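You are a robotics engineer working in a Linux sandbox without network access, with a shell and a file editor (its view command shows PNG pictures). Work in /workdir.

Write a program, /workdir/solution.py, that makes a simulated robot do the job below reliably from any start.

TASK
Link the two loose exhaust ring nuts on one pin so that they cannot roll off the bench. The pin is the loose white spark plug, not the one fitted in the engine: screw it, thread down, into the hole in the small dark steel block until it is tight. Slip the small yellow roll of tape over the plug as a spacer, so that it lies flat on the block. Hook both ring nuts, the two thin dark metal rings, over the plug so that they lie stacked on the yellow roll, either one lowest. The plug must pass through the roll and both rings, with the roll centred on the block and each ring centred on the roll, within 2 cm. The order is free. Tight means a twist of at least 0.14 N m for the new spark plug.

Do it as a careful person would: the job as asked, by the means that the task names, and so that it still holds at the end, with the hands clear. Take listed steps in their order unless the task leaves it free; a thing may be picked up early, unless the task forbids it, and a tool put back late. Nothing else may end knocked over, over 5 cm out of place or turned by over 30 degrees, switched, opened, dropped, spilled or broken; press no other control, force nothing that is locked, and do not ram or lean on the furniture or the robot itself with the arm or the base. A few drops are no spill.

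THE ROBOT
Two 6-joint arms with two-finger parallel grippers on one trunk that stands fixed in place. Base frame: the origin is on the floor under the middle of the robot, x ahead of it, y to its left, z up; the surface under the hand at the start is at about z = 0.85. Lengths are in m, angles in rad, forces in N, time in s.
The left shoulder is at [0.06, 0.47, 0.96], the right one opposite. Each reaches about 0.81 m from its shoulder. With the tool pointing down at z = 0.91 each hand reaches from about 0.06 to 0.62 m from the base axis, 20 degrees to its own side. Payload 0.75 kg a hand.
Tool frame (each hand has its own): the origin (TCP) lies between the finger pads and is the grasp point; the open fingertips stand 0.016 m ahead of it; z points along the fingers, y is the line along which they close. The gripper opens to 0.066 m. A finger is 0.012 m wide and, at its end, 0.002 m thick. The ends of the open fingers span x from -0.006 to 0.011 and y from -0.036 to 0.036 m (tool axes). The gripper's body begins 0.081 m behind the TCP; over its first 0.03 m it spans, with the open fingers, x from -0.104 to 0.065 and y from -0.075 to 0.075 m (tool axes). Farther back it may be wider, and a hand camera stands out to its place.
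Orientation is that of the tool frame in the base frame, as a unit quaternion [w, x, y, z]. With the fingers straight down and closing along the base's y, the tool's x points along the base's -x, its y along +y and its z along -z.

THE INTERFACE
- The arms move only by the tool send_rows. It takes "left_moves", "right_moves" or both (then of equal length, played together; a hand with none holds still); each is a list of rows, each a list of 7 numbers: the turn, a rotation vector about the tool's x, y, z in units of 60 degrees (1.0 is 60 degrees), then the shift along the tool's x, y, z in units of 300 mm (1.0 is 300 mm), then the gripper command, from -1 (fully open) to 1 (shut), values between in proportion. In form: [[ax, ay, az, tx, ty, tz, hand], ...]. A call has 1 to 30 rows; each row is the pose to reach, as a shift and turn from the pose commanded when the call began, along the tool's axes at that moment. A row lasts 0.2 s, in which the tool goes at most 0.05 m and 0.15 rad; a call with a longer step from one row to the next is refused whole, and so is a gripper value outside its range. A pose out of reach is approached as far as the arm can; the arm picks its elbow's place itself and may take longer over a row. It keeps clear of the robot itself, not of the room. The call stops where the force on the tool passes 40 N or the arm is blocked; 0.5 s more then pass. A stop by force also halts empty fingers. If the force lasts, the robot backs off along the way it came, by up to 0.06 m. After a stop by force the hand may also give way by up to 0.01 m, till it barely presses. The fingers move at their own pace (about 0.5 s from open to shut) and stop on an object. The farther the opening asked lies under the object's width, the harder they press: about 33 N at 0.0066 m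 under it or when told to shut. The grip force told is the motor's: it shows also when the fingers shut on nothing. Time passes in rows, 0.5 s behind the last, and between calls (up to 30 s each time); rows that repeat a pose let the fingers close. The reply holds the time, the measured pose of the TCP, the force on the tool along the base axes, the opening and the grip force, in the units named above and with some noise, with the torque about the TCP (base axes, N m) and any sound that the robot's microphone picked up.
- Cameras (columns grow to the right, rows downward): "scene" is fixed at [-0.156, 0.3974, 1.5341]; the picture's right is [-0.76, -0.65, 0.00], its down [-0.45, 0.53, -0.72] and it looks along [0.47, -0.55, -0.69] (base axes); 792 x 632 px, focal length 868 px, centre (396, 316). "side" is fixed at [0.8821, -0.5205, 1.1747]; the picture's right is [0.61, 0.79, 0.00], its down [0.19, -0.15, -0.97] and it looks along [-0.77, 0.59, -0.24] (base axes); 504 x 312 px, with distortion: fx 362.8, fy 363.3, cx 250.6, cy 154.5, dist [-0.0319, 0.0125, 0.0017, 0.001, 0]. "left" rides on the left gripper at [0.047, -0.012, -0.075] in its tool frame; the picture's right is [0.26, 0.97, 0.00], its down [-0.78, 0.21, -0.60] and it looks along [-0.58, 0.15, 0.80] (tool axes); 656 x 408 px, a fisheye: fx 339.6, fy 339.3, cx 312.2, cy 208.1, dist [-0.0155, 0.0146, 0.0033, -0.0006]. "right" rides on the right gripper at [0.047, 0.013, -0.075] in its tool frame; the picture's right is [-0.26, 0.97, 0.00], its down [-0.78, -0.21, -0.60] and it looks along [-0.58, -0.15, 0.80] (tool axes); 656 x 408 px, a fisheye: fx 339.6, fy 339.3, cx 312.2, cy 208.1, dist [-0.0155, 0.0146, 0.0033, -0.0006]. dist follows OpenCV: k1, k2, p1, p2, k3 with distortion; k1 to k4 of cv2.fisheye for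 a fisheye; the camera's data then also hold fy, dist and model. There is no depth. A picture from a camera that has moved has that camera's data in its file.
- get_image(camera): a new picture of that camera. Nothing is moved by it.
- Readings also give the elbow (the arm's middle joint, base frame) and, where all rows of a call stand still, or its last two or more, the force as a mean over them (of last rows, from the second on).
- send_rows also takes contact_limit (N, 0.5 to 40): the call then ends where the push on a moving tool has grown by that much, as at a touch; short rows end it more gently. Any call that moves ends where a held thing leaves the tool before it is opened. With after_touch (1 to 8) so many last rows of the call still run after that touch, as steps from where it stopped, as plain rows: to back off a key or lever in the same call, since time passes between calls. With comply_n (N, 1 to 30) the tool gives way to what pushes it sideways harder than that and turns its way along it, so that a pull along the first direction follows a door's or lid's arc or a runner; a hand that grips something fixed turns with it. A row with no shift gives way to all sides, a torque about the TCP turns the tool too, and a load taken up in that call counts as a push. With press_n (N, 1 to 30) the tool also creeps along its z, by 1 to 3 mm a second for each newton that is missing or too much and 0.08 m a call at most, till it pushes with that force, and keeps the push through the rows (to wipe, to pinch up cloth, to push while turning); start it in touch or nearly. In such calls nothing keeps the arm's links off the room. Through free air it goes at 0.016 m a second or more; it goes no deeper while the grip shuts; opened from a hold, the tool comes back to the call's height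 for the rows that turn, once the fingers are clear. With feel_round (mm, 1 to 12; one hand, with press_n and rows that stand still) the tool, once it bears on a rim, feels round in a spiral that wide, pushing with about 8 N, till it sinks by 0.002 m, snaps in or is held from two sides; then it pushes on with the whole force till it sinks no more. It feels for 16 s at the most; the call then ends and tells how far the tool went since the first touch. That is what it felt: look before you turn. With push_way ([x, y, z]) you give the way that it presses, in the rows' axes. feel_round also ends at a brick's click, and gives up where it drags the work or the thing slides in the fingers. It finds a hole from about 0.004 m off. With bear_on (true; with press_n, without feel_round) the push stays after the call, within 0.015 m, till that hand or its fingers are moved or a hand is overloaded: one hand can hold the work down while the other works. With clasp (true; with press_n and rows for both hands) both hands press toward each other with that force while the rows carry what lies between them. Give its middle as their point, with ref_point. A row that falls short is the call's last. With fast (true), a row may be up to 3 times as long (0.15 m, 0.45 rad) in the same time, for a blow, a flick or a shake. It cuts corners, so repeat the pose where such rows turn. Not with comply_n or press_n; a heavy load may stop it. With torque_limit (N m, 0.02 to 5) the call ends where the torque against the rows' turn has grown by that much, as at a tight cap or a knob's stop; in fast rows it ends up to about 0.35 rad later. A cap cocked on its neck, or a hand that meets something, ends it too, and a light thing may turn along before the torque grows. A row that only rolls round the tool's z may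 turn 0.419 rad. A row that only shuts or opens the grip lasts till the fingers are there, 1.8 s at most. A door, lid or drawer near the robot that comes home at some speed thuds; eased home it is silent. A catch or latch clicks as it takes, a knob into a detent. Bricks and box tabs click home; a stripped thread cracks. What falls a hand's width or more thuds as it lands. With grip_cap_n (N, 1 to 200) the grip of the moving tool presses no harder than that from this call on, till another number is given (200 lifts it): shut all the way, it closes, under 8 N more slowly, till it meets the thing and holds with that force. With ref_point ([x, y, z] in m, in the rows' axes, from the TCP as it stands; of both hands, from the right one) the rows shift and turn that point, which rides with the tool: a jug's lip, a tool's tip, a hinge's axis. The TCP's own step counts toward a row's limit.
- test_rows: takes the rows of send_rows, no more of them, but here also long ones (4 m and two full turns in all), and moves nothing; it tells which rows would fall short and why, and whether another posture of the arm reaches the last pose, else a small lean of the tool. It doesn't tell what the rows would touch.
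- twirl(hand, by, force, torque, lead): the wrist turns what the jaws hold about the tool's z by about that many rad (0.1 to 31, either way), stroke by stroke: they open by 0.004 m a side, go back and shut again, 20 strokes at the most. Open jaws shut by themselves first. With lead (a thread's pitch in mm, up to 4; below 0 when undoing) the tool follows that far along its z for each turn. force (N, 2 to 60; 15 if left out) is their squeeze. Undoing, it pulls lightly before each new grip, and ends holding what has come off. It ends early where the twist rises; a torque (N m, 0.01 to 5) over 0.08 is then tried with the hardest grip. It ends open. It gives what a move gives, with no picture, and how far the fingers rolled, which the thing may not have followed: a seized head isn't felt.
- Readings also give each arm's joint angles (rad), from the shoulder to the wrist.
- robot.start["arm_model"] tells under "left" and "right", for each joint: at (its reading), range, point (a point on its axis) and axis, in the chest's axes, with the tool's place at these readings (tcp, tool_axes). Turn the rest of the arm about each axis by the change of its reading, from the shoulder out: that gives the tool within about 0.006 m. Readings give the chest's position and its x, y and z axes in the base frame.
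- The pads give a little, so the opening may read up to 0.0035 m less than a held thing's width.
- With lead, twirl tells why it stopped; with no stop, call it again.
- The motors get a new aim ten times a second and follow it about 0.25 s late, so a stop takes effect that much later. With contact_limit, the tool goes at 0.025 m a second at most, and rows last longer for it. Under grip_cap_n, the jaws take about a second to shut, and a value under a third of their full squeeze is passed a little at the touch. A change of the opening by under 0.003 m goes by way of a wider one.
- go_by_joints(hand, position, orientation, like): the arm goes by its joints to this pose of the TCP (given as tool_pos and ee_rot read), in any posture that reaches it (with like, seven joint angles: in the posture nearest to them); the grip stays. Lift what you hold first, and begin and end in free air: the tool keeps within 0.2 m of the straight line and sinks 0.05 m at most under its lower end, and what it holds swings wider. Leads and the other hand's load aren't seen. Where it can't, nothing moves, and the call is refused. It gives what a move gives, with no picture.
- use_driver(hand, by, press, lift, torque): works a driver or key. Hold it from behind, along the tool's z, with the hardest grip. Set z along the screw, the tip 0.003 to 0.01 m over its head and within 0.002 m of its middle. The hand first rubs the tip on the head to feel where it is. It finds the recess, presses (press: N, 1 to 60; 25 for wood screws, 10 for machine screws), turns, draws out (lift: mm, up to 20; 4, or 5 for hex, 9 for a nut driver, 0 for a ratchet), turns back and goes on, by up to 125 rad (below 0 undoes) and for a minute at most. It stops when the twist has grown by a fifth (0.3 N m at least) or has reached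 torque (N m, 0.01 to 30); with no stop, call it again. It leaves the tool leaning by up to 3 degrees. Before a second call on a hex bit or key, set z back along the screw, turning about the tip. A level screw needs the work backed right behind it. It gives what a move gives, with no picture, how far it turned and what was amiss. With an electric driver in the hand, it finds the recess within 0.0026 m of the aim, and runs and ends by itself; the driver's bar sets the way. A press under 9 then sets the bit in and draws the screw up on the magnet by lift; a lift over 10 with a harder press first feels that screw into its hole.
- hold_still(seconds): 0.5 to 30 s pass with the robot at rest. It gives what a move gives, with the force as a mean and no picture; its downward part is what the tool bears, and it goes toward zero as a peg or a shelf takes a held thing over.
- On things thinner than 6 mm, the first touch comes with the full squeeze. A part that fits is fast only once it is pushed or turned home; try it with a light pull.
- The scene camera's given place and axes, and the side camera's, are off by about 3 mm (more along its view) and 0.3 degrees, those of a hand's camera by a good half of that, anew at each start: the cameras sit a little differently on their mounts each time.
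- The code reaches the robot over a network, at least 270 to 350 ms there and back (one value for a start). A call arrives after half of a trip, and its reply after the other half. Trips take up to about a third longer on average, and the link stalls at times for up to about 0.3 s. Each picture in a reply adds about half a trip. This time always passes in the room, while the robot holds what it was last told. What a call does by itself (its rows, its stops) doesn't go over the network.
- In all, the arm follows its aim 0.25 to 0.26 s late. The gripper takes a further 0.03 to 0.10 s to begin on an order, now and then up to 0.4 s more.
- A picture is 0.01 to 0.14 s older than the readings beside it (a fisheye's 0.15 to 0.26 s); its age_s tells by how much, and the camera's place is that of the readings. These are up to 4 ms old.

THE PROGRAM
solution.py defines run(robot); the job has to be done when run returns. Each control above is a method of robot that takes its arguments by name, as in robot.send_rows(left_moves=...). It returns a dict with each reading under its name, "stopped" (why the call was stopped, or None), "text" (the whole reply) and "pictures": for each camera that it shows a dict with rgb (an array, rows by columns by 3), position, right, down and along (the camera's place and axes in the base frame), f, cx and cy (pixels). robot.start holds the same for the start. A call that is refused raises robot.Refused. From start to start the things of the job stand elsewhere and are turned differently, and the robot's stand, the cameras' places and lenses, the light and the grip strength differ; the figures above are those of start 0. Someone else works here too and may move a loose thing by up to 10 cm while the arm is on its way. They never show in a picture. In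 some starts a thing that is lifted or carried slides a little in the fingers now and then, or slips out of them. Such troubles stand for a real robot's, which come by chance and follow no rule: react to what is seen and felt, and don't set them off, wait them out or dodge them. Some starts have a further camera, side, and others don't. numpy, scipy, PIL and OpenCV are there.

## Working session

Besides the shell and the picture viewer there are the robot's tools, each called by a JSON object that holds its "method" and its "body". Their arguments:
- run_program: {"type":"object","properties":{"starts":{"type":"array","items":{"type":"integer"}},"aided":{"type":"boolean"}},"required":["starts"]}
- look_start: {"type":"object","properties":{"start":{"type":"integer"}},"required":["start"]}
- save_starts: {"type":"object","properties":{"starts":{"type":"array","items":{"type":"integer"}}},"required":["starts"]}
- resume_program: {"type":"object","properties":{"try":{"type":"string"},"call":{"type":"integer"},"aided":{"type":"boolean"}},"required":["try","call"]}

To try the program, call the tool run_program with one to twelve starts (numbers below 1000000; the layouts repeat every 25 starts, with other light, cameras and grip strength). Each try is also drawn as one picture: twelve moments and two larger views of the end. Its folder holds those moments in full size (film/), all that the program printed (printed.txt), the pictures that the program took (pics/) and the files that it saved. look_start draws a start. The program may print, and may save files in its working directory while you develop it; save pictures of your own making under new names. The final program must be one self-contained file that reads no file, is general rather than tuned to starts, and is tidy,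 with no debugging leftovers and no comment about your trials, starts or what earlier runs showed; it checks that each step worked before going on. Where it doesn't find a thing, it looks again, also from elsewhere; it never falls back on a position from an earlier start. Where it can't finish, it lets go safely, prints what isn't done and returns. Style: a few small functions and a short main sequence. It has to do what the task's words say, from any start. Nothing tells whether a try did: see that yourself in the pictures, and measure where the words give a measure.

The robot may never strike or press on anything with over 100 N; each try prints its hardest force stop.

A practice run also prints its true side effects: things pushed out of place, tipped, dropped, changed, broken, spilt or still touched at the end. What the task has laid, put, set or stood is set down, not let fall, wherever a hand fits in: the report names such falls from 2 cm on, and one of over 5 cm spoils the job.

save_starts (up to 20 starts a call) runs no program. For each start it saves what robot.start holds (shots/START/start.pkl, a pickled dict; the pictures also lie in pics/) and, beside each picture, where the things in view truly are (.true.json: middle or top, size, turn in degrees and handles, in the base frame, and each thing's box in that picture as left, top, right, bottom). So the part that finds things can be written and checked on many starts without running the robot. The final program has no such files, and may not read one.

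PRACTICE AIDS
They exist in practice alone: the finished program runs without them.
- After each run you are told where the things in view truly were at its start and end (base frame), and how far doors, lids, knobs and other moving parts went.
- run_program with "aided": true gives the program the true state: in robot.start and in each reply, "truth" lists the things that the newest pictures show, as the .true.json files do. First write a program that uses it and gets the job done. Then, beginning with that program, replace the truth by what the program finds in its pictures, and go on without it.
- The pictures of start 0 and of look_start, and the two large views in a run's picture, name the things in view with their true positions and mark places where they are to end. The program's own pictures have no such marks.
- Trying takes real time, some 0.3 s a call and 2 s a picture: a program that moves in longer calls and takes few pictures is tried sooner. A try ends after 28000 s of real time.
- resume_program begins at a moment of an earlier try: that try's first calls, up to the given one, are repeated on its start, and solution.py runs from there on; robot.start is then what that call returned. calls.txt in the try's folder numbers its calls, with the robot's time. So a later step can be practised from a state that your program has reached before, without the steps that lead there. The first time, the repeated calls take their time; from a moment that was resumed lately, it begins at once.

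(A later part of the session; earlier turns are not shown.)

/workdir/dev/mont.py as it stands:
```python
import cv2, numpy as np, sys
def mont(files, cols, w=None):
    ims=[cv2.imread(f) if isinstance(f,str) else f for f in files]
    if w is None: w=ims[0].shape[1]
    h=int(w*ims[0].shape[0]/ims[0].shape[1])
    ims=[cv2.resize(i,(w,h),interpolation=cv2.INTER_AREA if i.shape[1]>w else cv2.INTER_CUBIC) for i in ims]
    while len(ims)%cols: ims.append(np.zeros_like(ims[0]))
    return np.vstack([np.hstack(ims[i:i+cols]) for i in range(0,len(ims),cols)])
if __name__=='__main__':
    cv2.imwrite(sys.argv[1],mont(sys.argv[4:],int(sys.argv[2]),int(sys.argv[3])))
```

View /workdir/dev/m1.png

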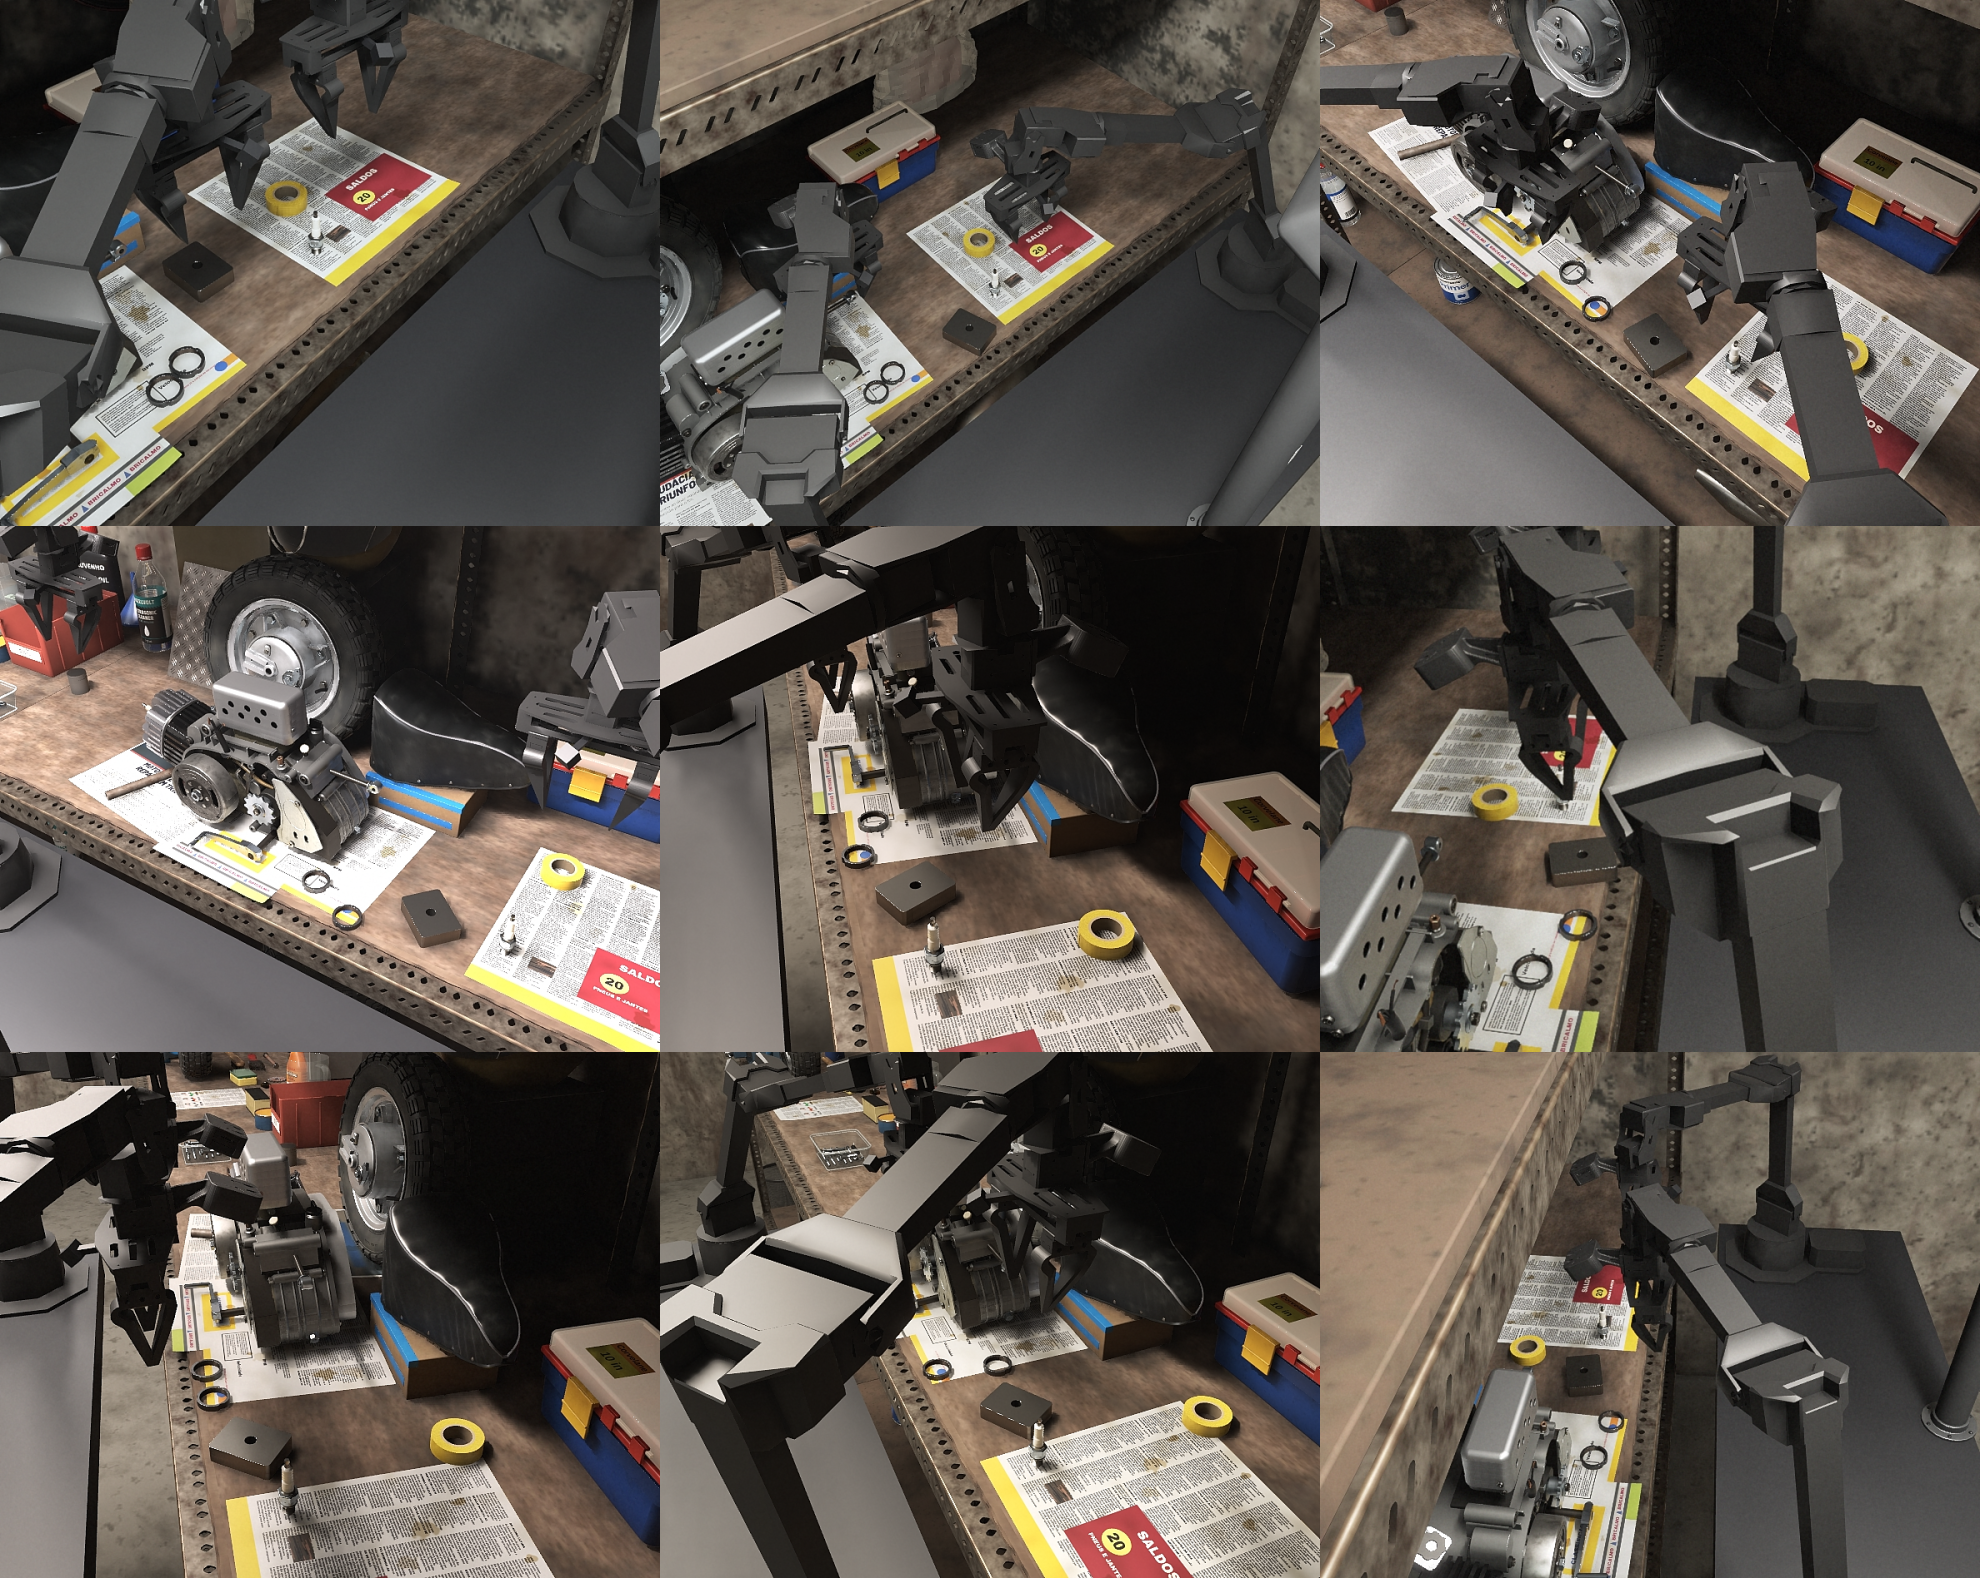

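View /workdir/dev/m2.png

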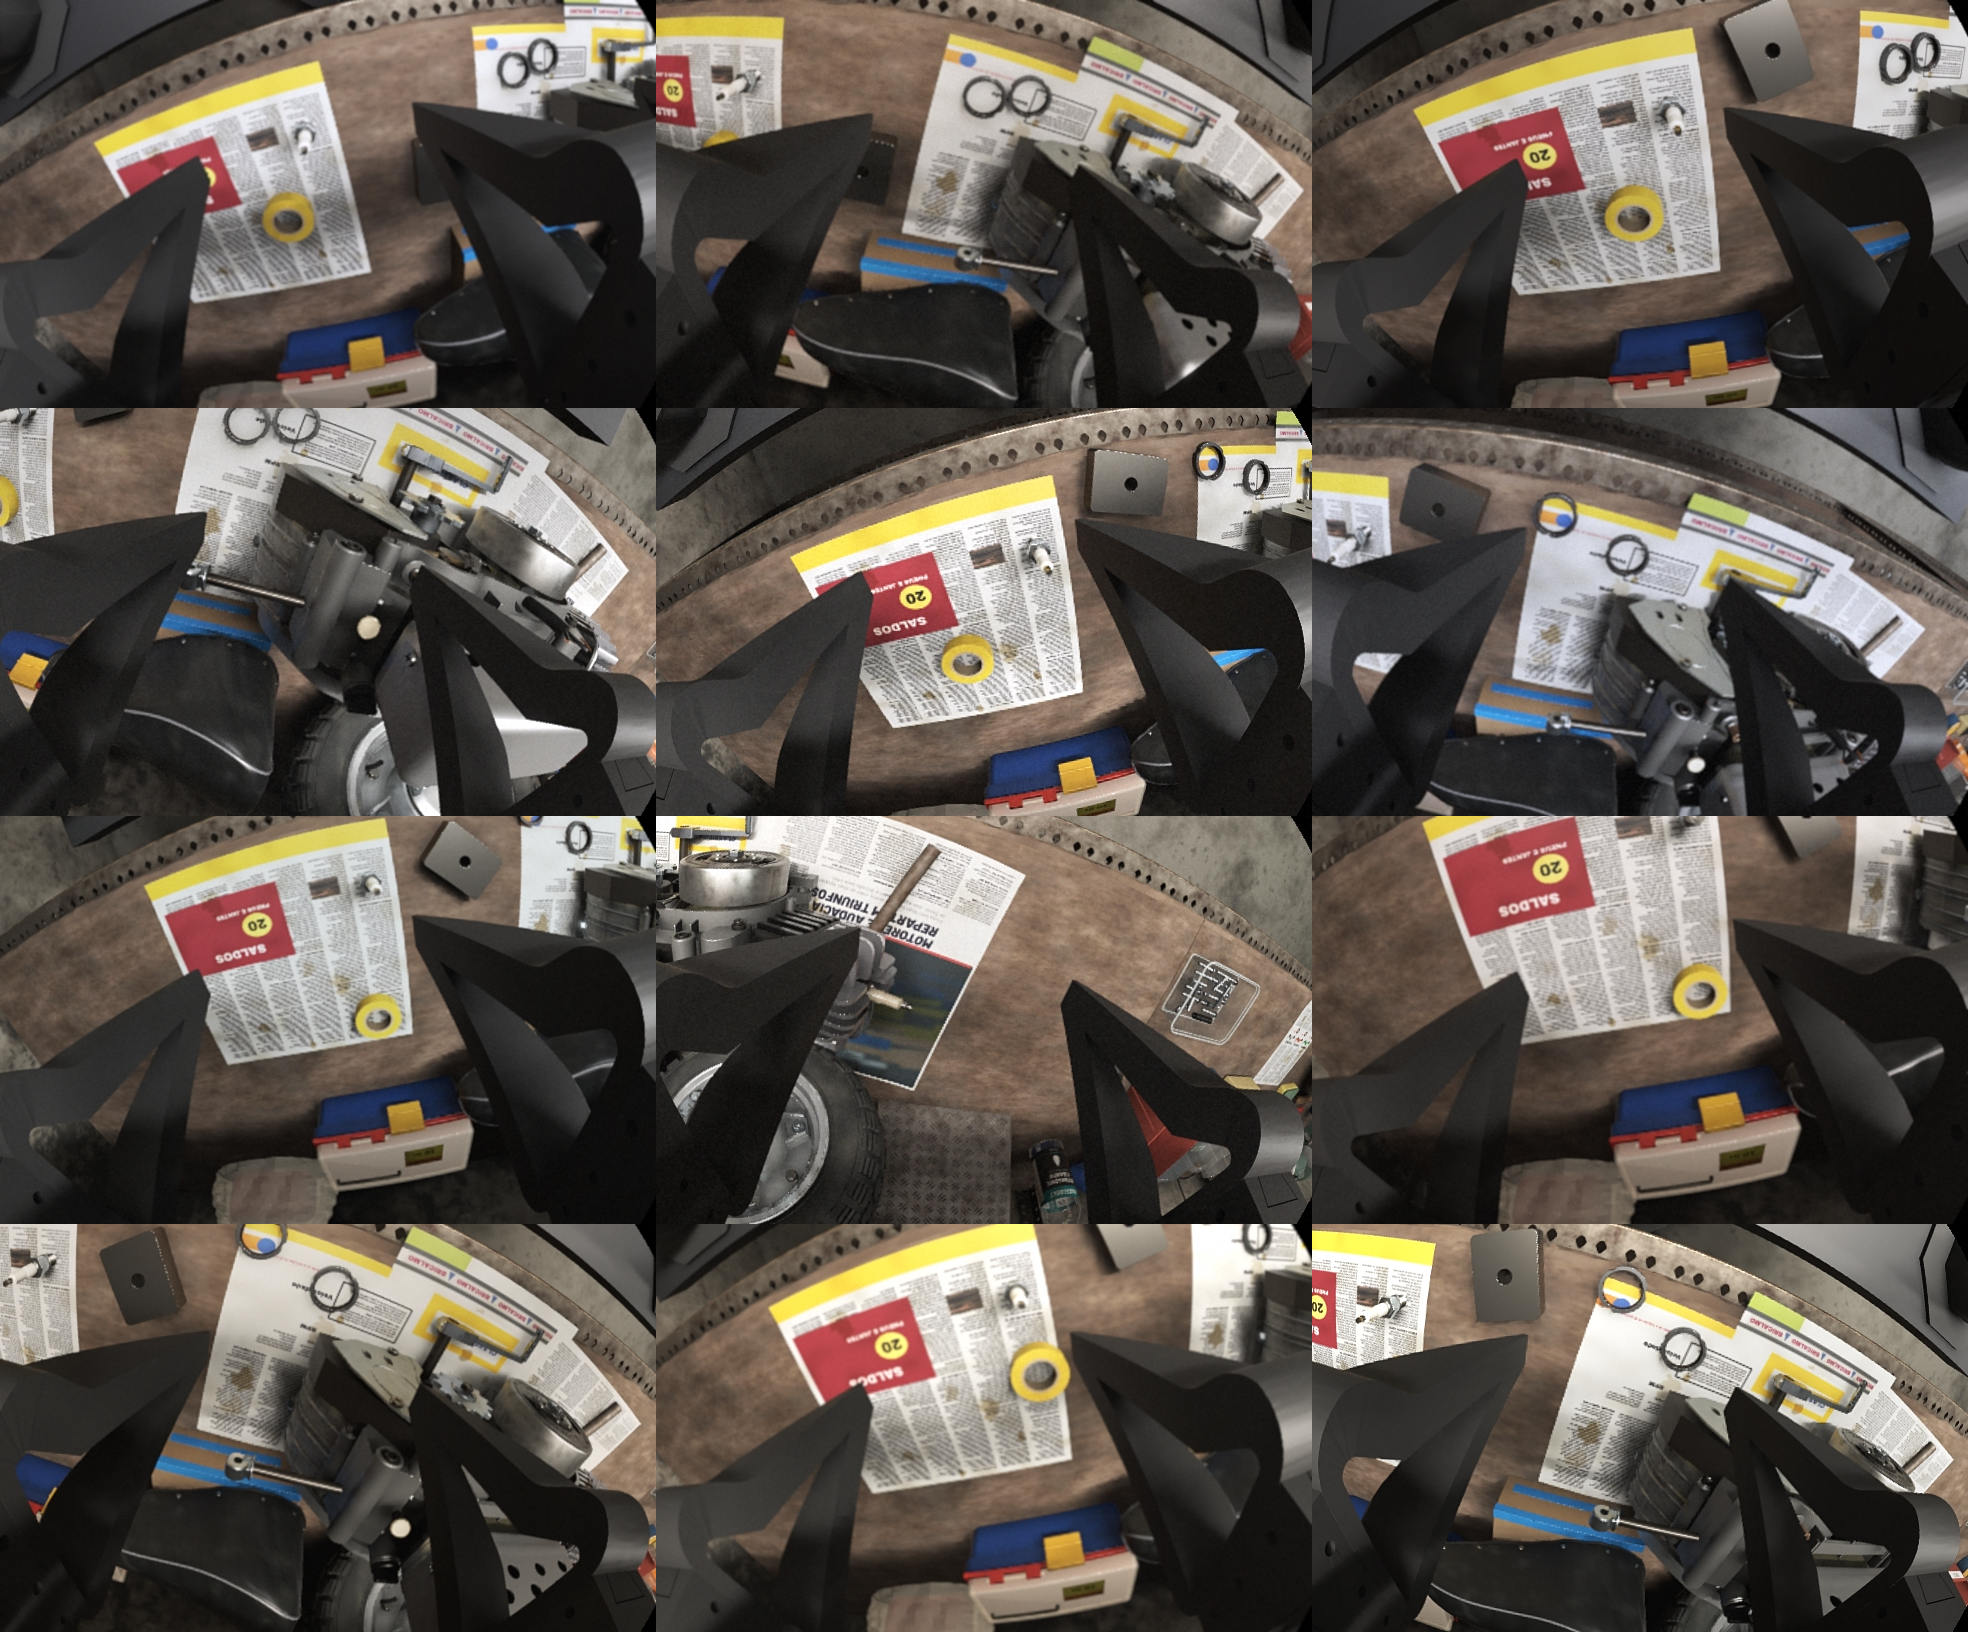

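```bash
cd /workdir; cat > dev/crop.py <<'E'
import cv2, json, numpy as np
from mont import mont
out=[]
for name in ['new spark plug','exhaust ring nut','insulating tape','spark plug stand']:
    c=[]
    for s in range(40):
        for cam in ['scene','side']:
            T=json.load(open(f'../shots/{s}/pics/000_{cam}.true.json'))['things']
            for t in T:
                if t['name']==name and 'box' in t:
                    l,tp,r,b=t['box']; c.append((max(r-l,b-tp),s,cam,t['box']))
    c.sort(reverse=True)
    for sz,s,cam,(l,tp,r,b) in c[:6]:
        im=cv2.imread(f'../shots/{s}/pics/000_{cam}.png')
        h=sz*0.65
        cr=cv2.getRectSubPix(im,(int(2*h),int(2*h)),((l+r)/2,(tp+b)/2))
        out.append(cv2.resize(cr,(330,330),interpolation=cv2.INTER_CUBIC))
cv2.imwrite('m1.png',mont(out,6))
E
cd dev; python3 crop.py
```

```text
(no output)
```

View /workdir/dev/m1.png

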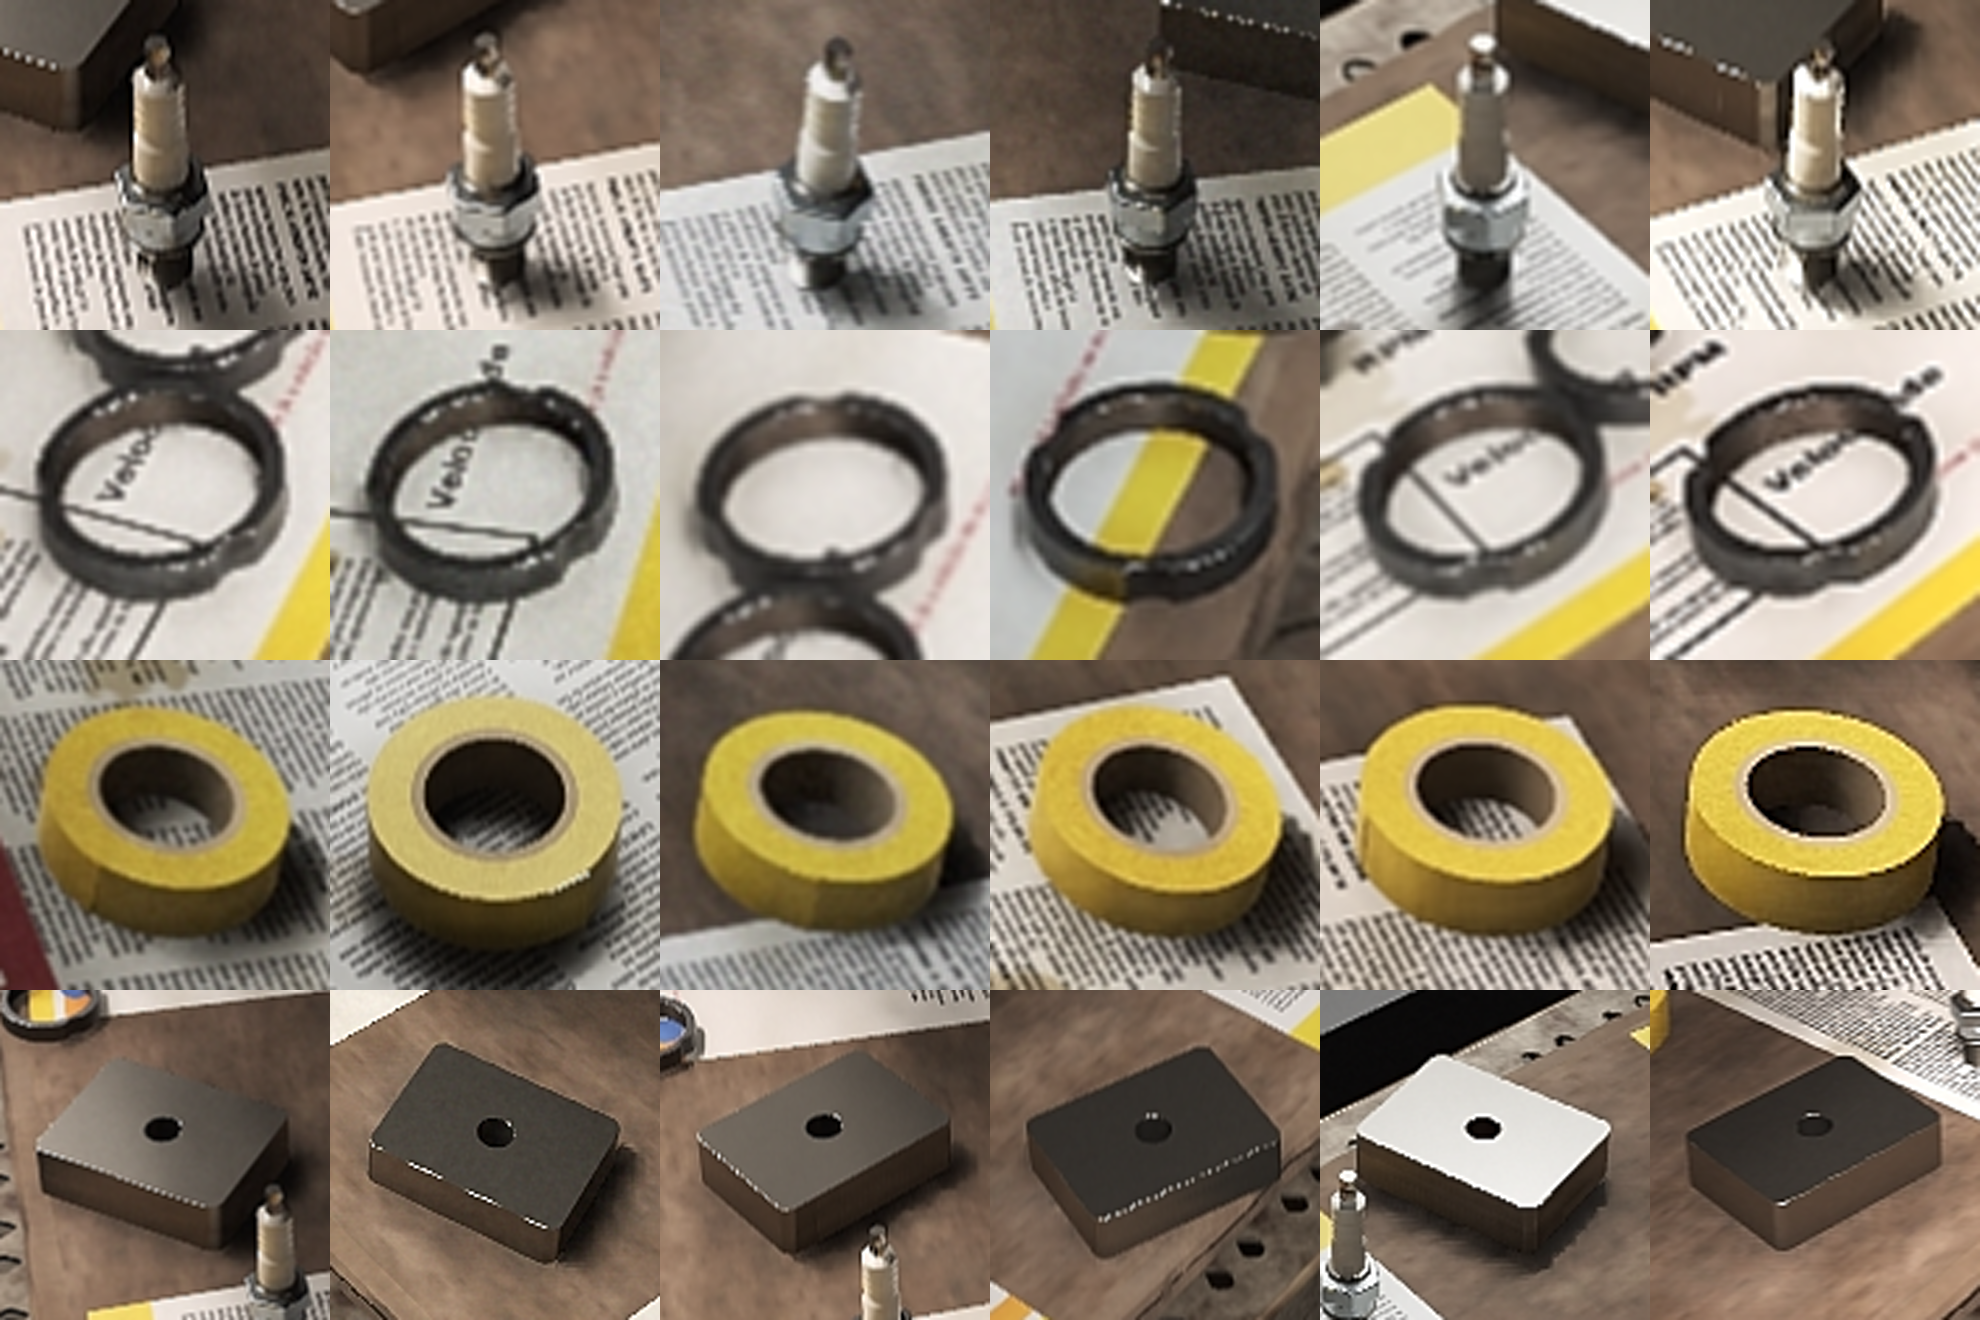

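```bash
cd /workdir; cat > dev/truth.py <<'E'
import pickle, json, glob, numpy as np
def truth(s):
    T={}
    for f in glob.glob(f'/workdir/shots/{s}/pics/*.true.json'):
        for t in json.load(open(f))['things']:
            T[(t['name'],tuple(t.get('centre',())))]=t
    out={}
    for (n,c),t in sorted(T.items()): out.setdefault(n,[]).append(t)
    return out
def start(s): return pickle.load(open(f'/workdir/shots/{s}/start.pkl','rb'))
if __name__=='__main__':
    for s in range(25):
        T=truth(s); r=f'{s:2d} '
        for n in ('new spark plug','spark plug stand','insulating tape','exhaust ring nut'):
            for t in T[n]:
                c=np.array(t['centre'][:2])
                r+=f" {n.split()[-1]} L{np.linalg.norm(c-[.06,.47]):.3f} R{np.linalg.norm(c-[.06,-.47]):.3f} |"
        p=np.array(T['new spark plug'][0]['centre'])
        print(r, np.round(np.array(T['moped engine'][0]['centre'])-p,3), np.round(np.array(T['insulating tape'][0]['centre'])-p,3)[:2], np.round(np.array(T['spark plug stand'][0]['centre'])-p,3)[:2])
    names={}
    for s in range(40):
        T=truth(s); p=np.array(T['new spark plug'][0]['centre']); p[2]=0
        for n,ts in T.items():
            for t in ts:
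                if n not in names: names[n]=(np.round(np.array(t['centre'])-p,3),t.get('size'),t.get('yaw'),t.get('foot_top_z'))
    for n,v in names.items(): print(n,v)
E
python3 dev/truth.py
```

```text
 0  plug L0.680 R0.425 | stand L0.607 R0.587 | tape L0.775 R0.469 | nut L0.418 R0.662 | nut L0.459 R0.627 | [0.085 0.47  0.066] [ 0.105 -0.053] [0.088 0.137]
 1  plug L0.591 R0.505 | stand L0.489 R0.569 | tape L0.701 R0.533 | nut L0.344 R0.755 | nut L0.383 R0.719 | [0.085 0.47  0.066] [ 0.113 -0.06 ] [-0.038  0.095]
 2  plug L0.702 R0.460 | stand L0.590 R0.511 | tape L0.856 R0.498 | nut L0.493 R0.603 | nut L0.450 R0.682 | [0.085 0.47  0.066] [ 0.121 -0.108] [-0.044  0.104]
 3  plug L0.773 R0.356 | stand L0.669 R0.430 | tape L0.875 R0.508 | nut L0.552 R0.485 | nut L0.500 R0.571 | [0.085 0.47  0.066] [ 0.187 -0.02 ] [-0.005  0.11 ]
 4  plug L0.773 R0.356 | stand L0.665 R0.441 | tape L0.871 R0.518 | nut L0.551 R0.492 | nut L0.500 R0.571 | [0.085 0.47  0.066] [ 0.194 -0.011] [0.003 0.118]
 5  plug L0.680 R0.425 | stand L0.553 R0.496 | tape L0.720 R0.495 | nut L0.457 R0.582 | nut L0.418 R0.662 | [0.085 0.47  0.066] [0.094 0.005] [-0.048  0.118]
 6  plug L0.702 R0.460 | stand L0.605 R0.517 | tape L0.787 R0.658 | nut L0.440 R0.652 | nut L0.493 R0.595 | [0.085 0.47  0.066] [0.213 0.051] [-0.025  0.098]
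 7  plug L0.773 R0.356 | stand L0.694 R0.428 | tape L0.906 R0.556 | nut L0.545 R0.502 | nut L0.609 R0.524 | [0.085 0.47  0.066] [ 0.24  -0.022] [0.014 0.091]
 8  plug L0.702 R0.460 | stand L0.613 R0.557 | tape L0.726 R0.594 | nut L0.499 R0.606 | nut L0.450 R0.682 | [0.085 0.47  0.066] [0.129 0.057] [0.018 0.115]
 9  plug L0.635 R0.464 | stand L0.554 R0.546 | tape L0.652 R0.615 | nut L0.429 R0.618 | nut L0.380 R0.708 | [0.085 0.47  0.066] [0.145 0.075] [0.006 0.095]
10  plug L0.680 R0.425 | stand L0.585 R0.533 | tape L0.621 R0.619 | nut L0.418 R0.662 | nut L0.459 R0.627 | [0.085 0.47  0.066] [0.124 0.149] [0.022 0.119]
11  plug L0.680 R0.425 | stand L0.552 R0.500 | tape L0.713 R0.566 | nut L0.418 R0.662 | nut L0.459 R0.627 | [0.085 0.47  0.066] [0.148 0.05 ] [-0.044  0.121]
12  plug L0.680 R0.425 | stand L0.589 R0.499 | tape L0.845 R0.443 | nut L0.477 R0.585 | nut L0.418 R0.662 | [0.085 0.47  0.066] [ 0.118 -0.125] [-0.007  0.098]
13  plug L0.773 R0.356 | stand L0.643 R0.446 | tape L0.892 R0.473 | nut L0.500 R0.571 | nut L0.544 R0.538 | [0.085 0.47  0.066] [ 0.163 -0.054] [-0.011  0.136]
14  plug L0.591 R0.505 | stand L0.499 R0.614 | tape L0.664 R0.444 | nut L0.344 R0.755 | nut L0.383 R0.719 | [0.085 0.47  0.066] [ 0.005 -0.08 ] [0.015 0.118]
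15  plug L0.773 R0.356 | stand L0.666 R0.431 | tape L0.745 R0.501 | nut L0.500 R0.571 | nut L0.544 R0.538 | [0.085 0.47  0.066] [0.115 0.088] [-0.006  0.113]
16  plug L0.680 R0.425 | stand L0.613 R0.572 | tape L0.776 R0.447 | nut L0.478 R0.568 | nut L0.416 R0.642 | [0.085 0.47  0.066] [ 0.086 -0.064] [0.081 0.124]
17  plug L0.680 R0.425 | stand L0.580 R0.498 | tape L0.787 R0.469 | nut L0.468 R0.574 | nut L0.409 R0.652 | [0.085 0.47  0.066] [ 0.112 -0.062] [-0.018  0.103]
18  plug L0.680 R0.425 | stand L0.583 R0.545 | tape L0.841 R0.464 | nut L0.466 R0.581 | nut L0.415 R0.647 | [0.085 0.47  0.066] [ 0.135 -0.112] [0.032 0.127]
19  plug L0.702 R0.460 | stand L0.632 R0.580 | tape L0.858 R0.631 | nut L0.450 R0.682 | nut L0.490 R0.650 | [0.085 0.47  0.066] [ 0.23 -0.03] [0.052 0.116]
20  plug L0.659 R0.496 | stand L0.615 R0.612 | tape L0.822 R0.511 | nut L0.415 R0.727 | nut L0.453 R0.694 | [0.085 0.47  0.066] [ 0.116 -0.121] [0.064 0.098]
21  plug L0.685 R0.530 | stand L0.575 R0.613 | tape L0.834 R0.698 | nut L0.489 R0.683 | nut L0.453 R0.750 | [0.085 0.47  0.066] [ 0.219 -0.011] [-0.017  0.124]
22  plug L0.680 R0.425 | stand L0.603 R0.518 | tape L0.685 R0.576 | nut L0.472 R0.568 | nut L0.405 R0.651 | [0.085 0.47  0.066] [0.138 0.077] [0.024 0.099]
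23  plug L0.727 R0.497 | stand L0.650 R0.550 | tape L0.871 R0.492 | nut L0.485 R0.706 | nut L0.524 R0.676 | [0.085 0.47  0.066] [ 0.072 -0.125] [-0.009  0.086]
24  plug L0.727 R0.497 | stand L0.651 R0.555 | tape L0.902 R0.599 | nut L0.523 R0.635 | nut L0.485 R0.706 | [0.085 0.47  0.066] [ 0.174 -0.092] [-0.004  0.088]
advert page (array([0.047, 0.44 , 0.85 ]), None, None, None)
air box cover (array([0.057, 0.438, 1.079]), [0.14, 0.058, 0.058], -91.0, [1.046, 1.113])
black air filter (array([0.056, 0.437, 1.068]), [0.122, 0.044, 0.054], -91.0, [1.037, 1.099])
black saddle (array([0.267, 0.204, 0.986]), [0.275, 0.159, 0.148], -90.0, [0.912, 1.06])
drive sprocket (array([-0.001,  0.407,  0.929]), None, None, None)
exhaust ring nut (array([-0.024,  0.29 ,  0.855]), [0.043, 0.043, 0.008], 142.0, [0.85, 0.859])
flywheel (array([0.001, 0.519, 0.924]), None, None, None)
gear lever (array([-0.024,  0.425,  0.865]), None, None, None)
insulating tape (array([ 0.105, -0.053,  0.86 ]), [0.062, 0.062, 0.019], -161.0, [0.85, 0.869])
moped engine (array([0.085, 0.47 , 0.953]), [0.462, 0.165, 0.209], -90.0, [0.847, 1.06])
new spark plug (array([0.   , 0.   , 0.887]), [0.023, 0.02, 0.074], -90.0, [0.85, 0.924])
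oil filler cap (array([0.116, 0.378, 1.029]), [0.024, 0.024, 0.021], -90.0, [1.018, 1.04])
sale page (array([ 0.084, -0.115,  0.85 ]), None, None, None)
spark plug stand (array([0.088, 0.137, 0.861]), [0.08, 0.06, 0.022], 177.0, [0.85, 0.872])
yellow-edged page (array([0.067, 0.339, 0.85 ]), None, None, None)
brake arm (array([0.222, 0.493, 1.033]), None, None, None)
front wheel (array([0.282, 0.544, 1.029]), [0.359, 0.146, 0.358], -90.0, [0.85, 1.209])
headline page (array([0.123, 0.646, 0.85 ]), None, None, None)
old spark plug (array([0.083, 0.686, 0.969]), [0.023, 0.02, 0.074], -84.0, [0.948, 0.99])
rusty footrest bar (array([0.042, 0.677, 0.859]), [0.087, 0.175, 0.017], -90.0, [0.85, 0.867])
left red clip (array([ 0.331, -0.049,  0.954]), None, None, None)
right red clip (array([ 0.331, -0.099,  0.954]), None, None, None)
taped carton (array([0.248, 0.235, 0.881]), [0.175, 0.125, 0.062], -90.0, [0.85, 0.912])
```

```bash
cd /workdir; cat > dev/explib.py <<'E'
import pickle, time, os
import numpy as np
from scipy.spatial.transform import Rotation as Rot
DOWN=np.diag([-1.,1.,-1.])
def quat2R(q): return Rot.from_quat([q[1],q[2],q[3],q[0]]).as_matrix()
def rz(a): return Rot.from_rotvec([0,0,a]).as_matrix()
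def orient(yaw=0,lean=0,roll=0):
    return rz(np.radians(yaw))@Rot.from_rotvec([0,-np.radians(lean),0]).as_matrix()@Rot.from_rotvec([np.radians(roll),0,0]).as_matrix()@DOWN
class Arm:
    def __init__(s,robot,name,log):
        s.r=robot; s.n=name; s.log=log; s.take(robot.start); s.cp=s.p.copy(); s.cR=s.R.copy(); s.g=-1
    def take(s,o):
        s.o=o; s.p=np.array(o[s.n+'_tool_pos']); s.R=quat2R(o[s.n+'_ee_rot'])
    def move(s,p,R=None,g=None,step=0.03,hold=2,tag='',**kw):
        R=s.cR if R is None else R
        g0=s.g
        if g is not None: s.g=g
        d=s.cR.T@(np.array(p)-s.cp); w=Rot.from_matrix(s.cR.T@R).as_rotvec()
        n=int(max(1,np.ceil(np.linalg.norm(d)/step),np.ceil(np.linalg.norm(w)/0.14)))
        rows=[[*(w*min(1,i/n)/np.radians(60)),*(d*min(1,i/n)/0.3),s.g] for i in range(1,n+hold+1)]
        t=time.time()
        o=s.r.send_rows(**{s.n+'_moves':rows},**kw); s.take(o); s.cp=np.array(p,float); s.cR=R
        s.log.append(dict(tag=tag,arm=s.n,cp=s.cp,cR=s.cR,o=o))
        print(tag,'t',o['t'],'err mm',np.round((s.p-s.cp)*1e3,1),'deg',np.round(np.degrees(Rot.from_matrix(s.R@s.cR.T).as_rotvec()),2),'F',o[s.n+'_wrist_force'],'T',o[s.n+'_wrist_torque'],'gap',o[s.n+'_finger_gap'],o['stopped'],list(o.get('pictures',{})),round(time.time()-t,1))
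        return o
    def pic(s,cam=None,tag=''):
        o=s.r.get_image(camera=cam or s.n); s.log.append(dict(tag=tag,arm=s.n,cp=s.cp,cR=s.cR,o=o)); return o
def find(o,name):
    return [t for t in o['truth'] if t['name']==name]
E
cat dev/explib.py > solution.py; cat >> solution.py <<'E'
def run(robot):
    log=[]
    print(os.getcwd(), [k for k in robot.start], dir(robot))
    print(robot.start['truth'])
    A=Arm(robot,'right',log)
    plug=np.array(find(robot.start,'new spark plug')[0]['centre'])
    c=np.array([plug[0]+0.04,plug[1]-0.11,0])
    o=A.move(c+[0,0,1.05],orient(),tag='a')
    print(o['text']); print([k for k in o])
    o=A.pic(); print(o['text']); print([k for k in o])
    for tag,d,R in [('b',[0,0,0.98],orient()),('c',[0.05,0,0.98],orient()),('d',[0.05,-0.06,0.98],orient()),('e',[0,0,0.98],orient()),
                    ('f',[0,0,0.98],orient(60)),('g',[0,0,0.98],orient(120)),('g2',[0,0,0.98],orient(60)),('h',[0,0,0.98],orient(-60)),('i',[0,0,0.98],orient(0,20)),('j',[0,0,0.98],orient(0,40)),
                    ('k',[0,0,0.98],orient(0,-15)),('l',[0,0,0.92],orient()),('m',[0.14,0,0.98],orient()),('n',[0.14,0,0.98],orient(45,25)),('o',[-0.04,0,0.98],orient())]:
        A.move(c+d,R,tag=tag)
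    for g in (-0.5,0,0.5,0.7,1):
        A.move(c+[-0.04,0,0.98],g=g,tag='g%s'%g)
    pickle.dump(log,open('log.pkl','wb'))
E
```

```text
(no output)
```

{"method": "run_program", "body": {"starts": [3], "aided": true}}

```text
start 3: the program ran to its end; ended at 48 s after 22 calls; force stops 0; side effects: none; picture: runs/003_start3/film.png
truly, at the start (base frame, m): spark plug stand middle [0.335, -0.14, 0.861], turned 48.0 degrees; insulating tape middle [0.527, -0.27, 0.86], turned 101.0 degrees; exhaust ring nut middle [0.279, -0.037, 0.854], turned -70.0 degrees; exhaust ring nut middle [0.316, 0.04, 0.855], turned 142.0 degrees; old spark plug middle [0.423, 0.436, 0.969], turned -84.0 degrees; new spark plug middle [0.34, -0.25, 0.887], turned -90.0 degrees; air box cover middle [0.397, 0.188, 1.079], turned -91.0 degrees; rusty footrest bar middle [0.382, 0.427, 0.859], turned -90.0 degrees; flywheel middle [0.341, 0.269, 0.924], turned to 0.4 degrees (shut 0.0, open 360.0); black air filter middle [0.396, 0.187, 1.068], turned -91.0 degrees; sale page middle [0.424, -0.365, 0.85], its own corners [[0.276, -0.218, 0.85], [0.272, -0.507, 0.854], [0.571, -0.513, 0.85], [0.576, -0.223, 0.85]], 100% lying open; headline page middle [0.463, 0.396, 0.85], its own corners [[0.303, 0.568, 0.852], [0.258, 0.282, 0.85], [0.623, 0.224, 0.85], [0.668, 0.51, 0.854]], 100% lying open; moped engine middle [0.425, 0.22, 0.953], turned -90.0 degrees; brake arm middle [0.562, 0.244, 1.033], turned to -0.0 degrees (shut 0.0, open 25.0); drive sprocket middle [0.339, 0.157, 0.929], turned to 0.0 degrees (shut 0.0, open 360.0); front wheel middle [0.622, 0.294, 1.029], turned -90.0 degrees
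truly, at the end (base frame, m): spark plug stand middle [0.335, -0.14, 0.861], turned 48.0 degrees; insulating tape middle [0.527, -0.27, 0.86], turned 101.0 degrees; exhaust ring nut middle [0.279, -0.037, 0.854], turned -70.0 degrees; exhaust ring nut middle [0.316, 0.04, 0.855], turned 142.0 degrees; new spark plug middle [0.34, -0.25, 0.887], turned -90.0 degrees; sale page middle [0.424, -0.365, 0.85], its own corners [[0.276, -0.218, 0.85], [0.272, -0.507, 0.854], [0.571, -0.513, 0.85], [0.576, -0.223, 0.85]], 100% lying open; old spark plug middle [0.423, 0.436, 0.969], turned -84.0 degrees; air box cover middle [0.397, 0.188, 1.079], turned -91.0 degrees; rusty footrest bar middle [0.382, 0.427, 0.859], turned -90.0 degrees; flywheel middle [0.341, 0.269, 0.924], turned to 0.4 degrees (shut 0.0, open 360.0); black air filter middle [0.396, 0.187, 1.068], turned -91.0 degrees; left red clip middle [0.671, -0.299, 0.954], turned to -0.0 degrees (shut 0.0, open 80.0); yellow latch middle [0.665, -0.254, 0.93], turned to -0.0 degrees (shut 0.0, open 80.0); headline page middle [0.463, 0.396, 0.85], its own corners [[0.303, 0.568, 0.852], [0.258, 0.282, 0.85], [0.623, 0.224, 0.85], [0.668, 0.51, 0.854]], 100% lying open; moped engine middle [0.425, 0.22, 0.953], turned -90.0 degrees; brake arm middle [0.562, 0.244, 1.033], turned to -0.0 degrees (shut 0.0, open 25.0)
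truly, parts that move: flywheel turns from 0 (shut) to 360 (open) degrees: 0.4 at the start, 0.4 to 0.4 on the way, 0.4 at the end; brake arm turns from 0 (shut) to 25 (open) degrees: -0 at the start, -0 to -0 on the way, -0 at the end; drive sprocket turns from 0 (shut) to 360 (open) degrees: 0 at the start, 0 to 0 on the way, 0 at the end; right red clip turns from 0 (shut) to 80 (open) degrees: -0 at the start, -0 to -0 on the way, -0 at the end; left red clip turns from 0 (shut) to 80 (open) degrees: -0 at the start, -0 to -0 on the way, -0 at the end; yellow latch turns from 0 (shut) to 80 (open) degrees: -0 at the start, -0 to -0 on the way, -0 at the end; clear organiser cover turns from 0 (shut) to 85 (open) degrees: -0 at the start, -0 to -0 on the way, -0 at the end; tool box lid turns from 0 (shut) to 100 (open) degrees: -0 at the start, -0 to -0 on the way, -0 at the end
', 'truth', 'pictures']
taken
['stopped', 'text', 'taken', 'truth', 'pictures']
b t 4.8 err mm [-0.3 -0.2  4.8] deg [ 0.23 -0.46  0.11] F [2.7, 2.2, 7.9] T [-0.21, 0.38, 0.01] gap 0.066 None [] 1.1
c t 6.4 err mm [-3.2 -0.1  1.3] deg [0.11 0.   0.23] F [-15.5, -3.9, -5.5] T [0.04, -0.43, -0.04] gap 0.066 None [] 0.9
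d t 8.1 err mm [ 0.6  1.8 -8.2] deg [0.   1.38 0.23] F [16.1, 3.1, 1.0] T [-0.12, 0.33, -0.01] gap 0.066 None [] 1.6
e t 10.0 err mm [ 2.8 -2.1 -6.3] deg [-0.23  1.15  0.23] F [16.1, 4.6, 1.8] T [-0.1, 0.42, 0.06] gap 0.066 None [] 1.1
f t 12.8 err mm [ 0.5  0.2 -5.5] deg [-0.06  1.02 -0.51] F [13.8, 4.9, 2.4] T [-0.09, 0.41, -0.03] gap 0.066 None [] 1.5
g t 15.7 err mm [ 0.1  0.4 -5.4] deg [-0.04  1.08 -0.26] F [6.2, 3.1, -0.5] T [-0.05, 0.41, -0.06] gap 0.066 None [] 2.1
g2 t 18.6 err mm [ 0.1 -0.3 -4.9] deg [-0.22  1.07  0.41] F [1.0, 0.2, -4.9] T [0.17, -0.28, 0.0] gap 0.066 None [] 1.5
h t 22.9 err mm [-0.1  0.2 -4.5] deg [-0.04  1.08  0.25] F [3.8, -0.1, -1.6] T [0.08, 0.01, 0.04] gap 0.066 None [] 2.8
i t 25.7 err mm [ 2.2 -0.3 -4.8] deg [ 0.04  1.   -0.23] F [14.2, 5.2, 2.7] T [-0.12, 0.4, -0.07] gap 0.066 None [] 1.3
j t 27.6 err mm [ 2.  -0.3 -2.9] deg [-0.35  0.59 -0.37] F [12.6, 5.8, 1.6] T [-0.19, 0.31, -0.22] gap 0.066 None [] 1.8
k t 30.3 err mm [-2.   0.4  1. ] deg [0.36 0.06 0.07] F [-14.3, -4.0, -4.8] T [0.04, -0.34, 0.01] gap 0.066 None [] 1.5
l t 31.9 err mm [ 0.4  1.7 -4.8] deg [-0.11  1.26 -0.23] F [15.2, 3.7, -0.5] T [-0.05, 0.43, 0.0] gap 0.066 None [] 1.0
m t 34.4 err mm [-1.6  1.5 -3.6] deg [ 0.34  0.34 -0.23] F [-21.0, -3.6, -6.9] T [0.17, -0.41, -0.06] gap 0.066 None [] 2.2
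n t 37.0 err mm [  2.    0.6 -12.3] deg [-0.09  1.71  0.2 ] F [18.8, 2.1, 1.3] T [-0.1, 0.42, 0.16] gap 0.066 None [] 1.2
o t 39.7 err mm [ 2.8 -0.4 -3.3] deg [ 0.23  0.46 -0.23] F [14.9, 4.9, 0.9] T [0.12, -0.41, 0.02] gap 0.066 None [] 2.1
g-0.5 t 41.4 err mm [ 1.9 -0.6 -3.1] deg [-0.11  0.57 -0.23] F [8.9, 1.4, -1.5] T [0.2, -0.32, -0.01] gap 0.0499 None [] 0.9
g0 t 43.1 err mm [ 1.5 -0.2 -3.2] deg [ 0.    0.69 -0.23] F [10.7, 3.7, 0.4] T [-0.06, -0.08, -0.03] gap 0.0331 None [] 1.0
g0.5 t 44.8 err mm [ 1.4 -0.6 -3.2] deg [-0.11  0.57 -0.23] F [10.2, 3.3, 2.0] T [0.03, 0.15, -0.03] gap 0.017 None [] 1.4
g0.7 t 46.4 err mm [ 0.5 -0.3 -3.2] deg [ 0.    0.69 -0.11] F [10.2, 4.5, -0.6] T [-0.04, -0.06, -0.01] gap 0.0101 None [] 0.8
g1 t 48.1 err mm [ 0.4 -0.8 -3.2] deg [-0.11  0.57 -0.11] F [11.2, 3.1, 0.3] T [0.03, 0.12, 0.03] gap 0.0 None [] 0.8
```

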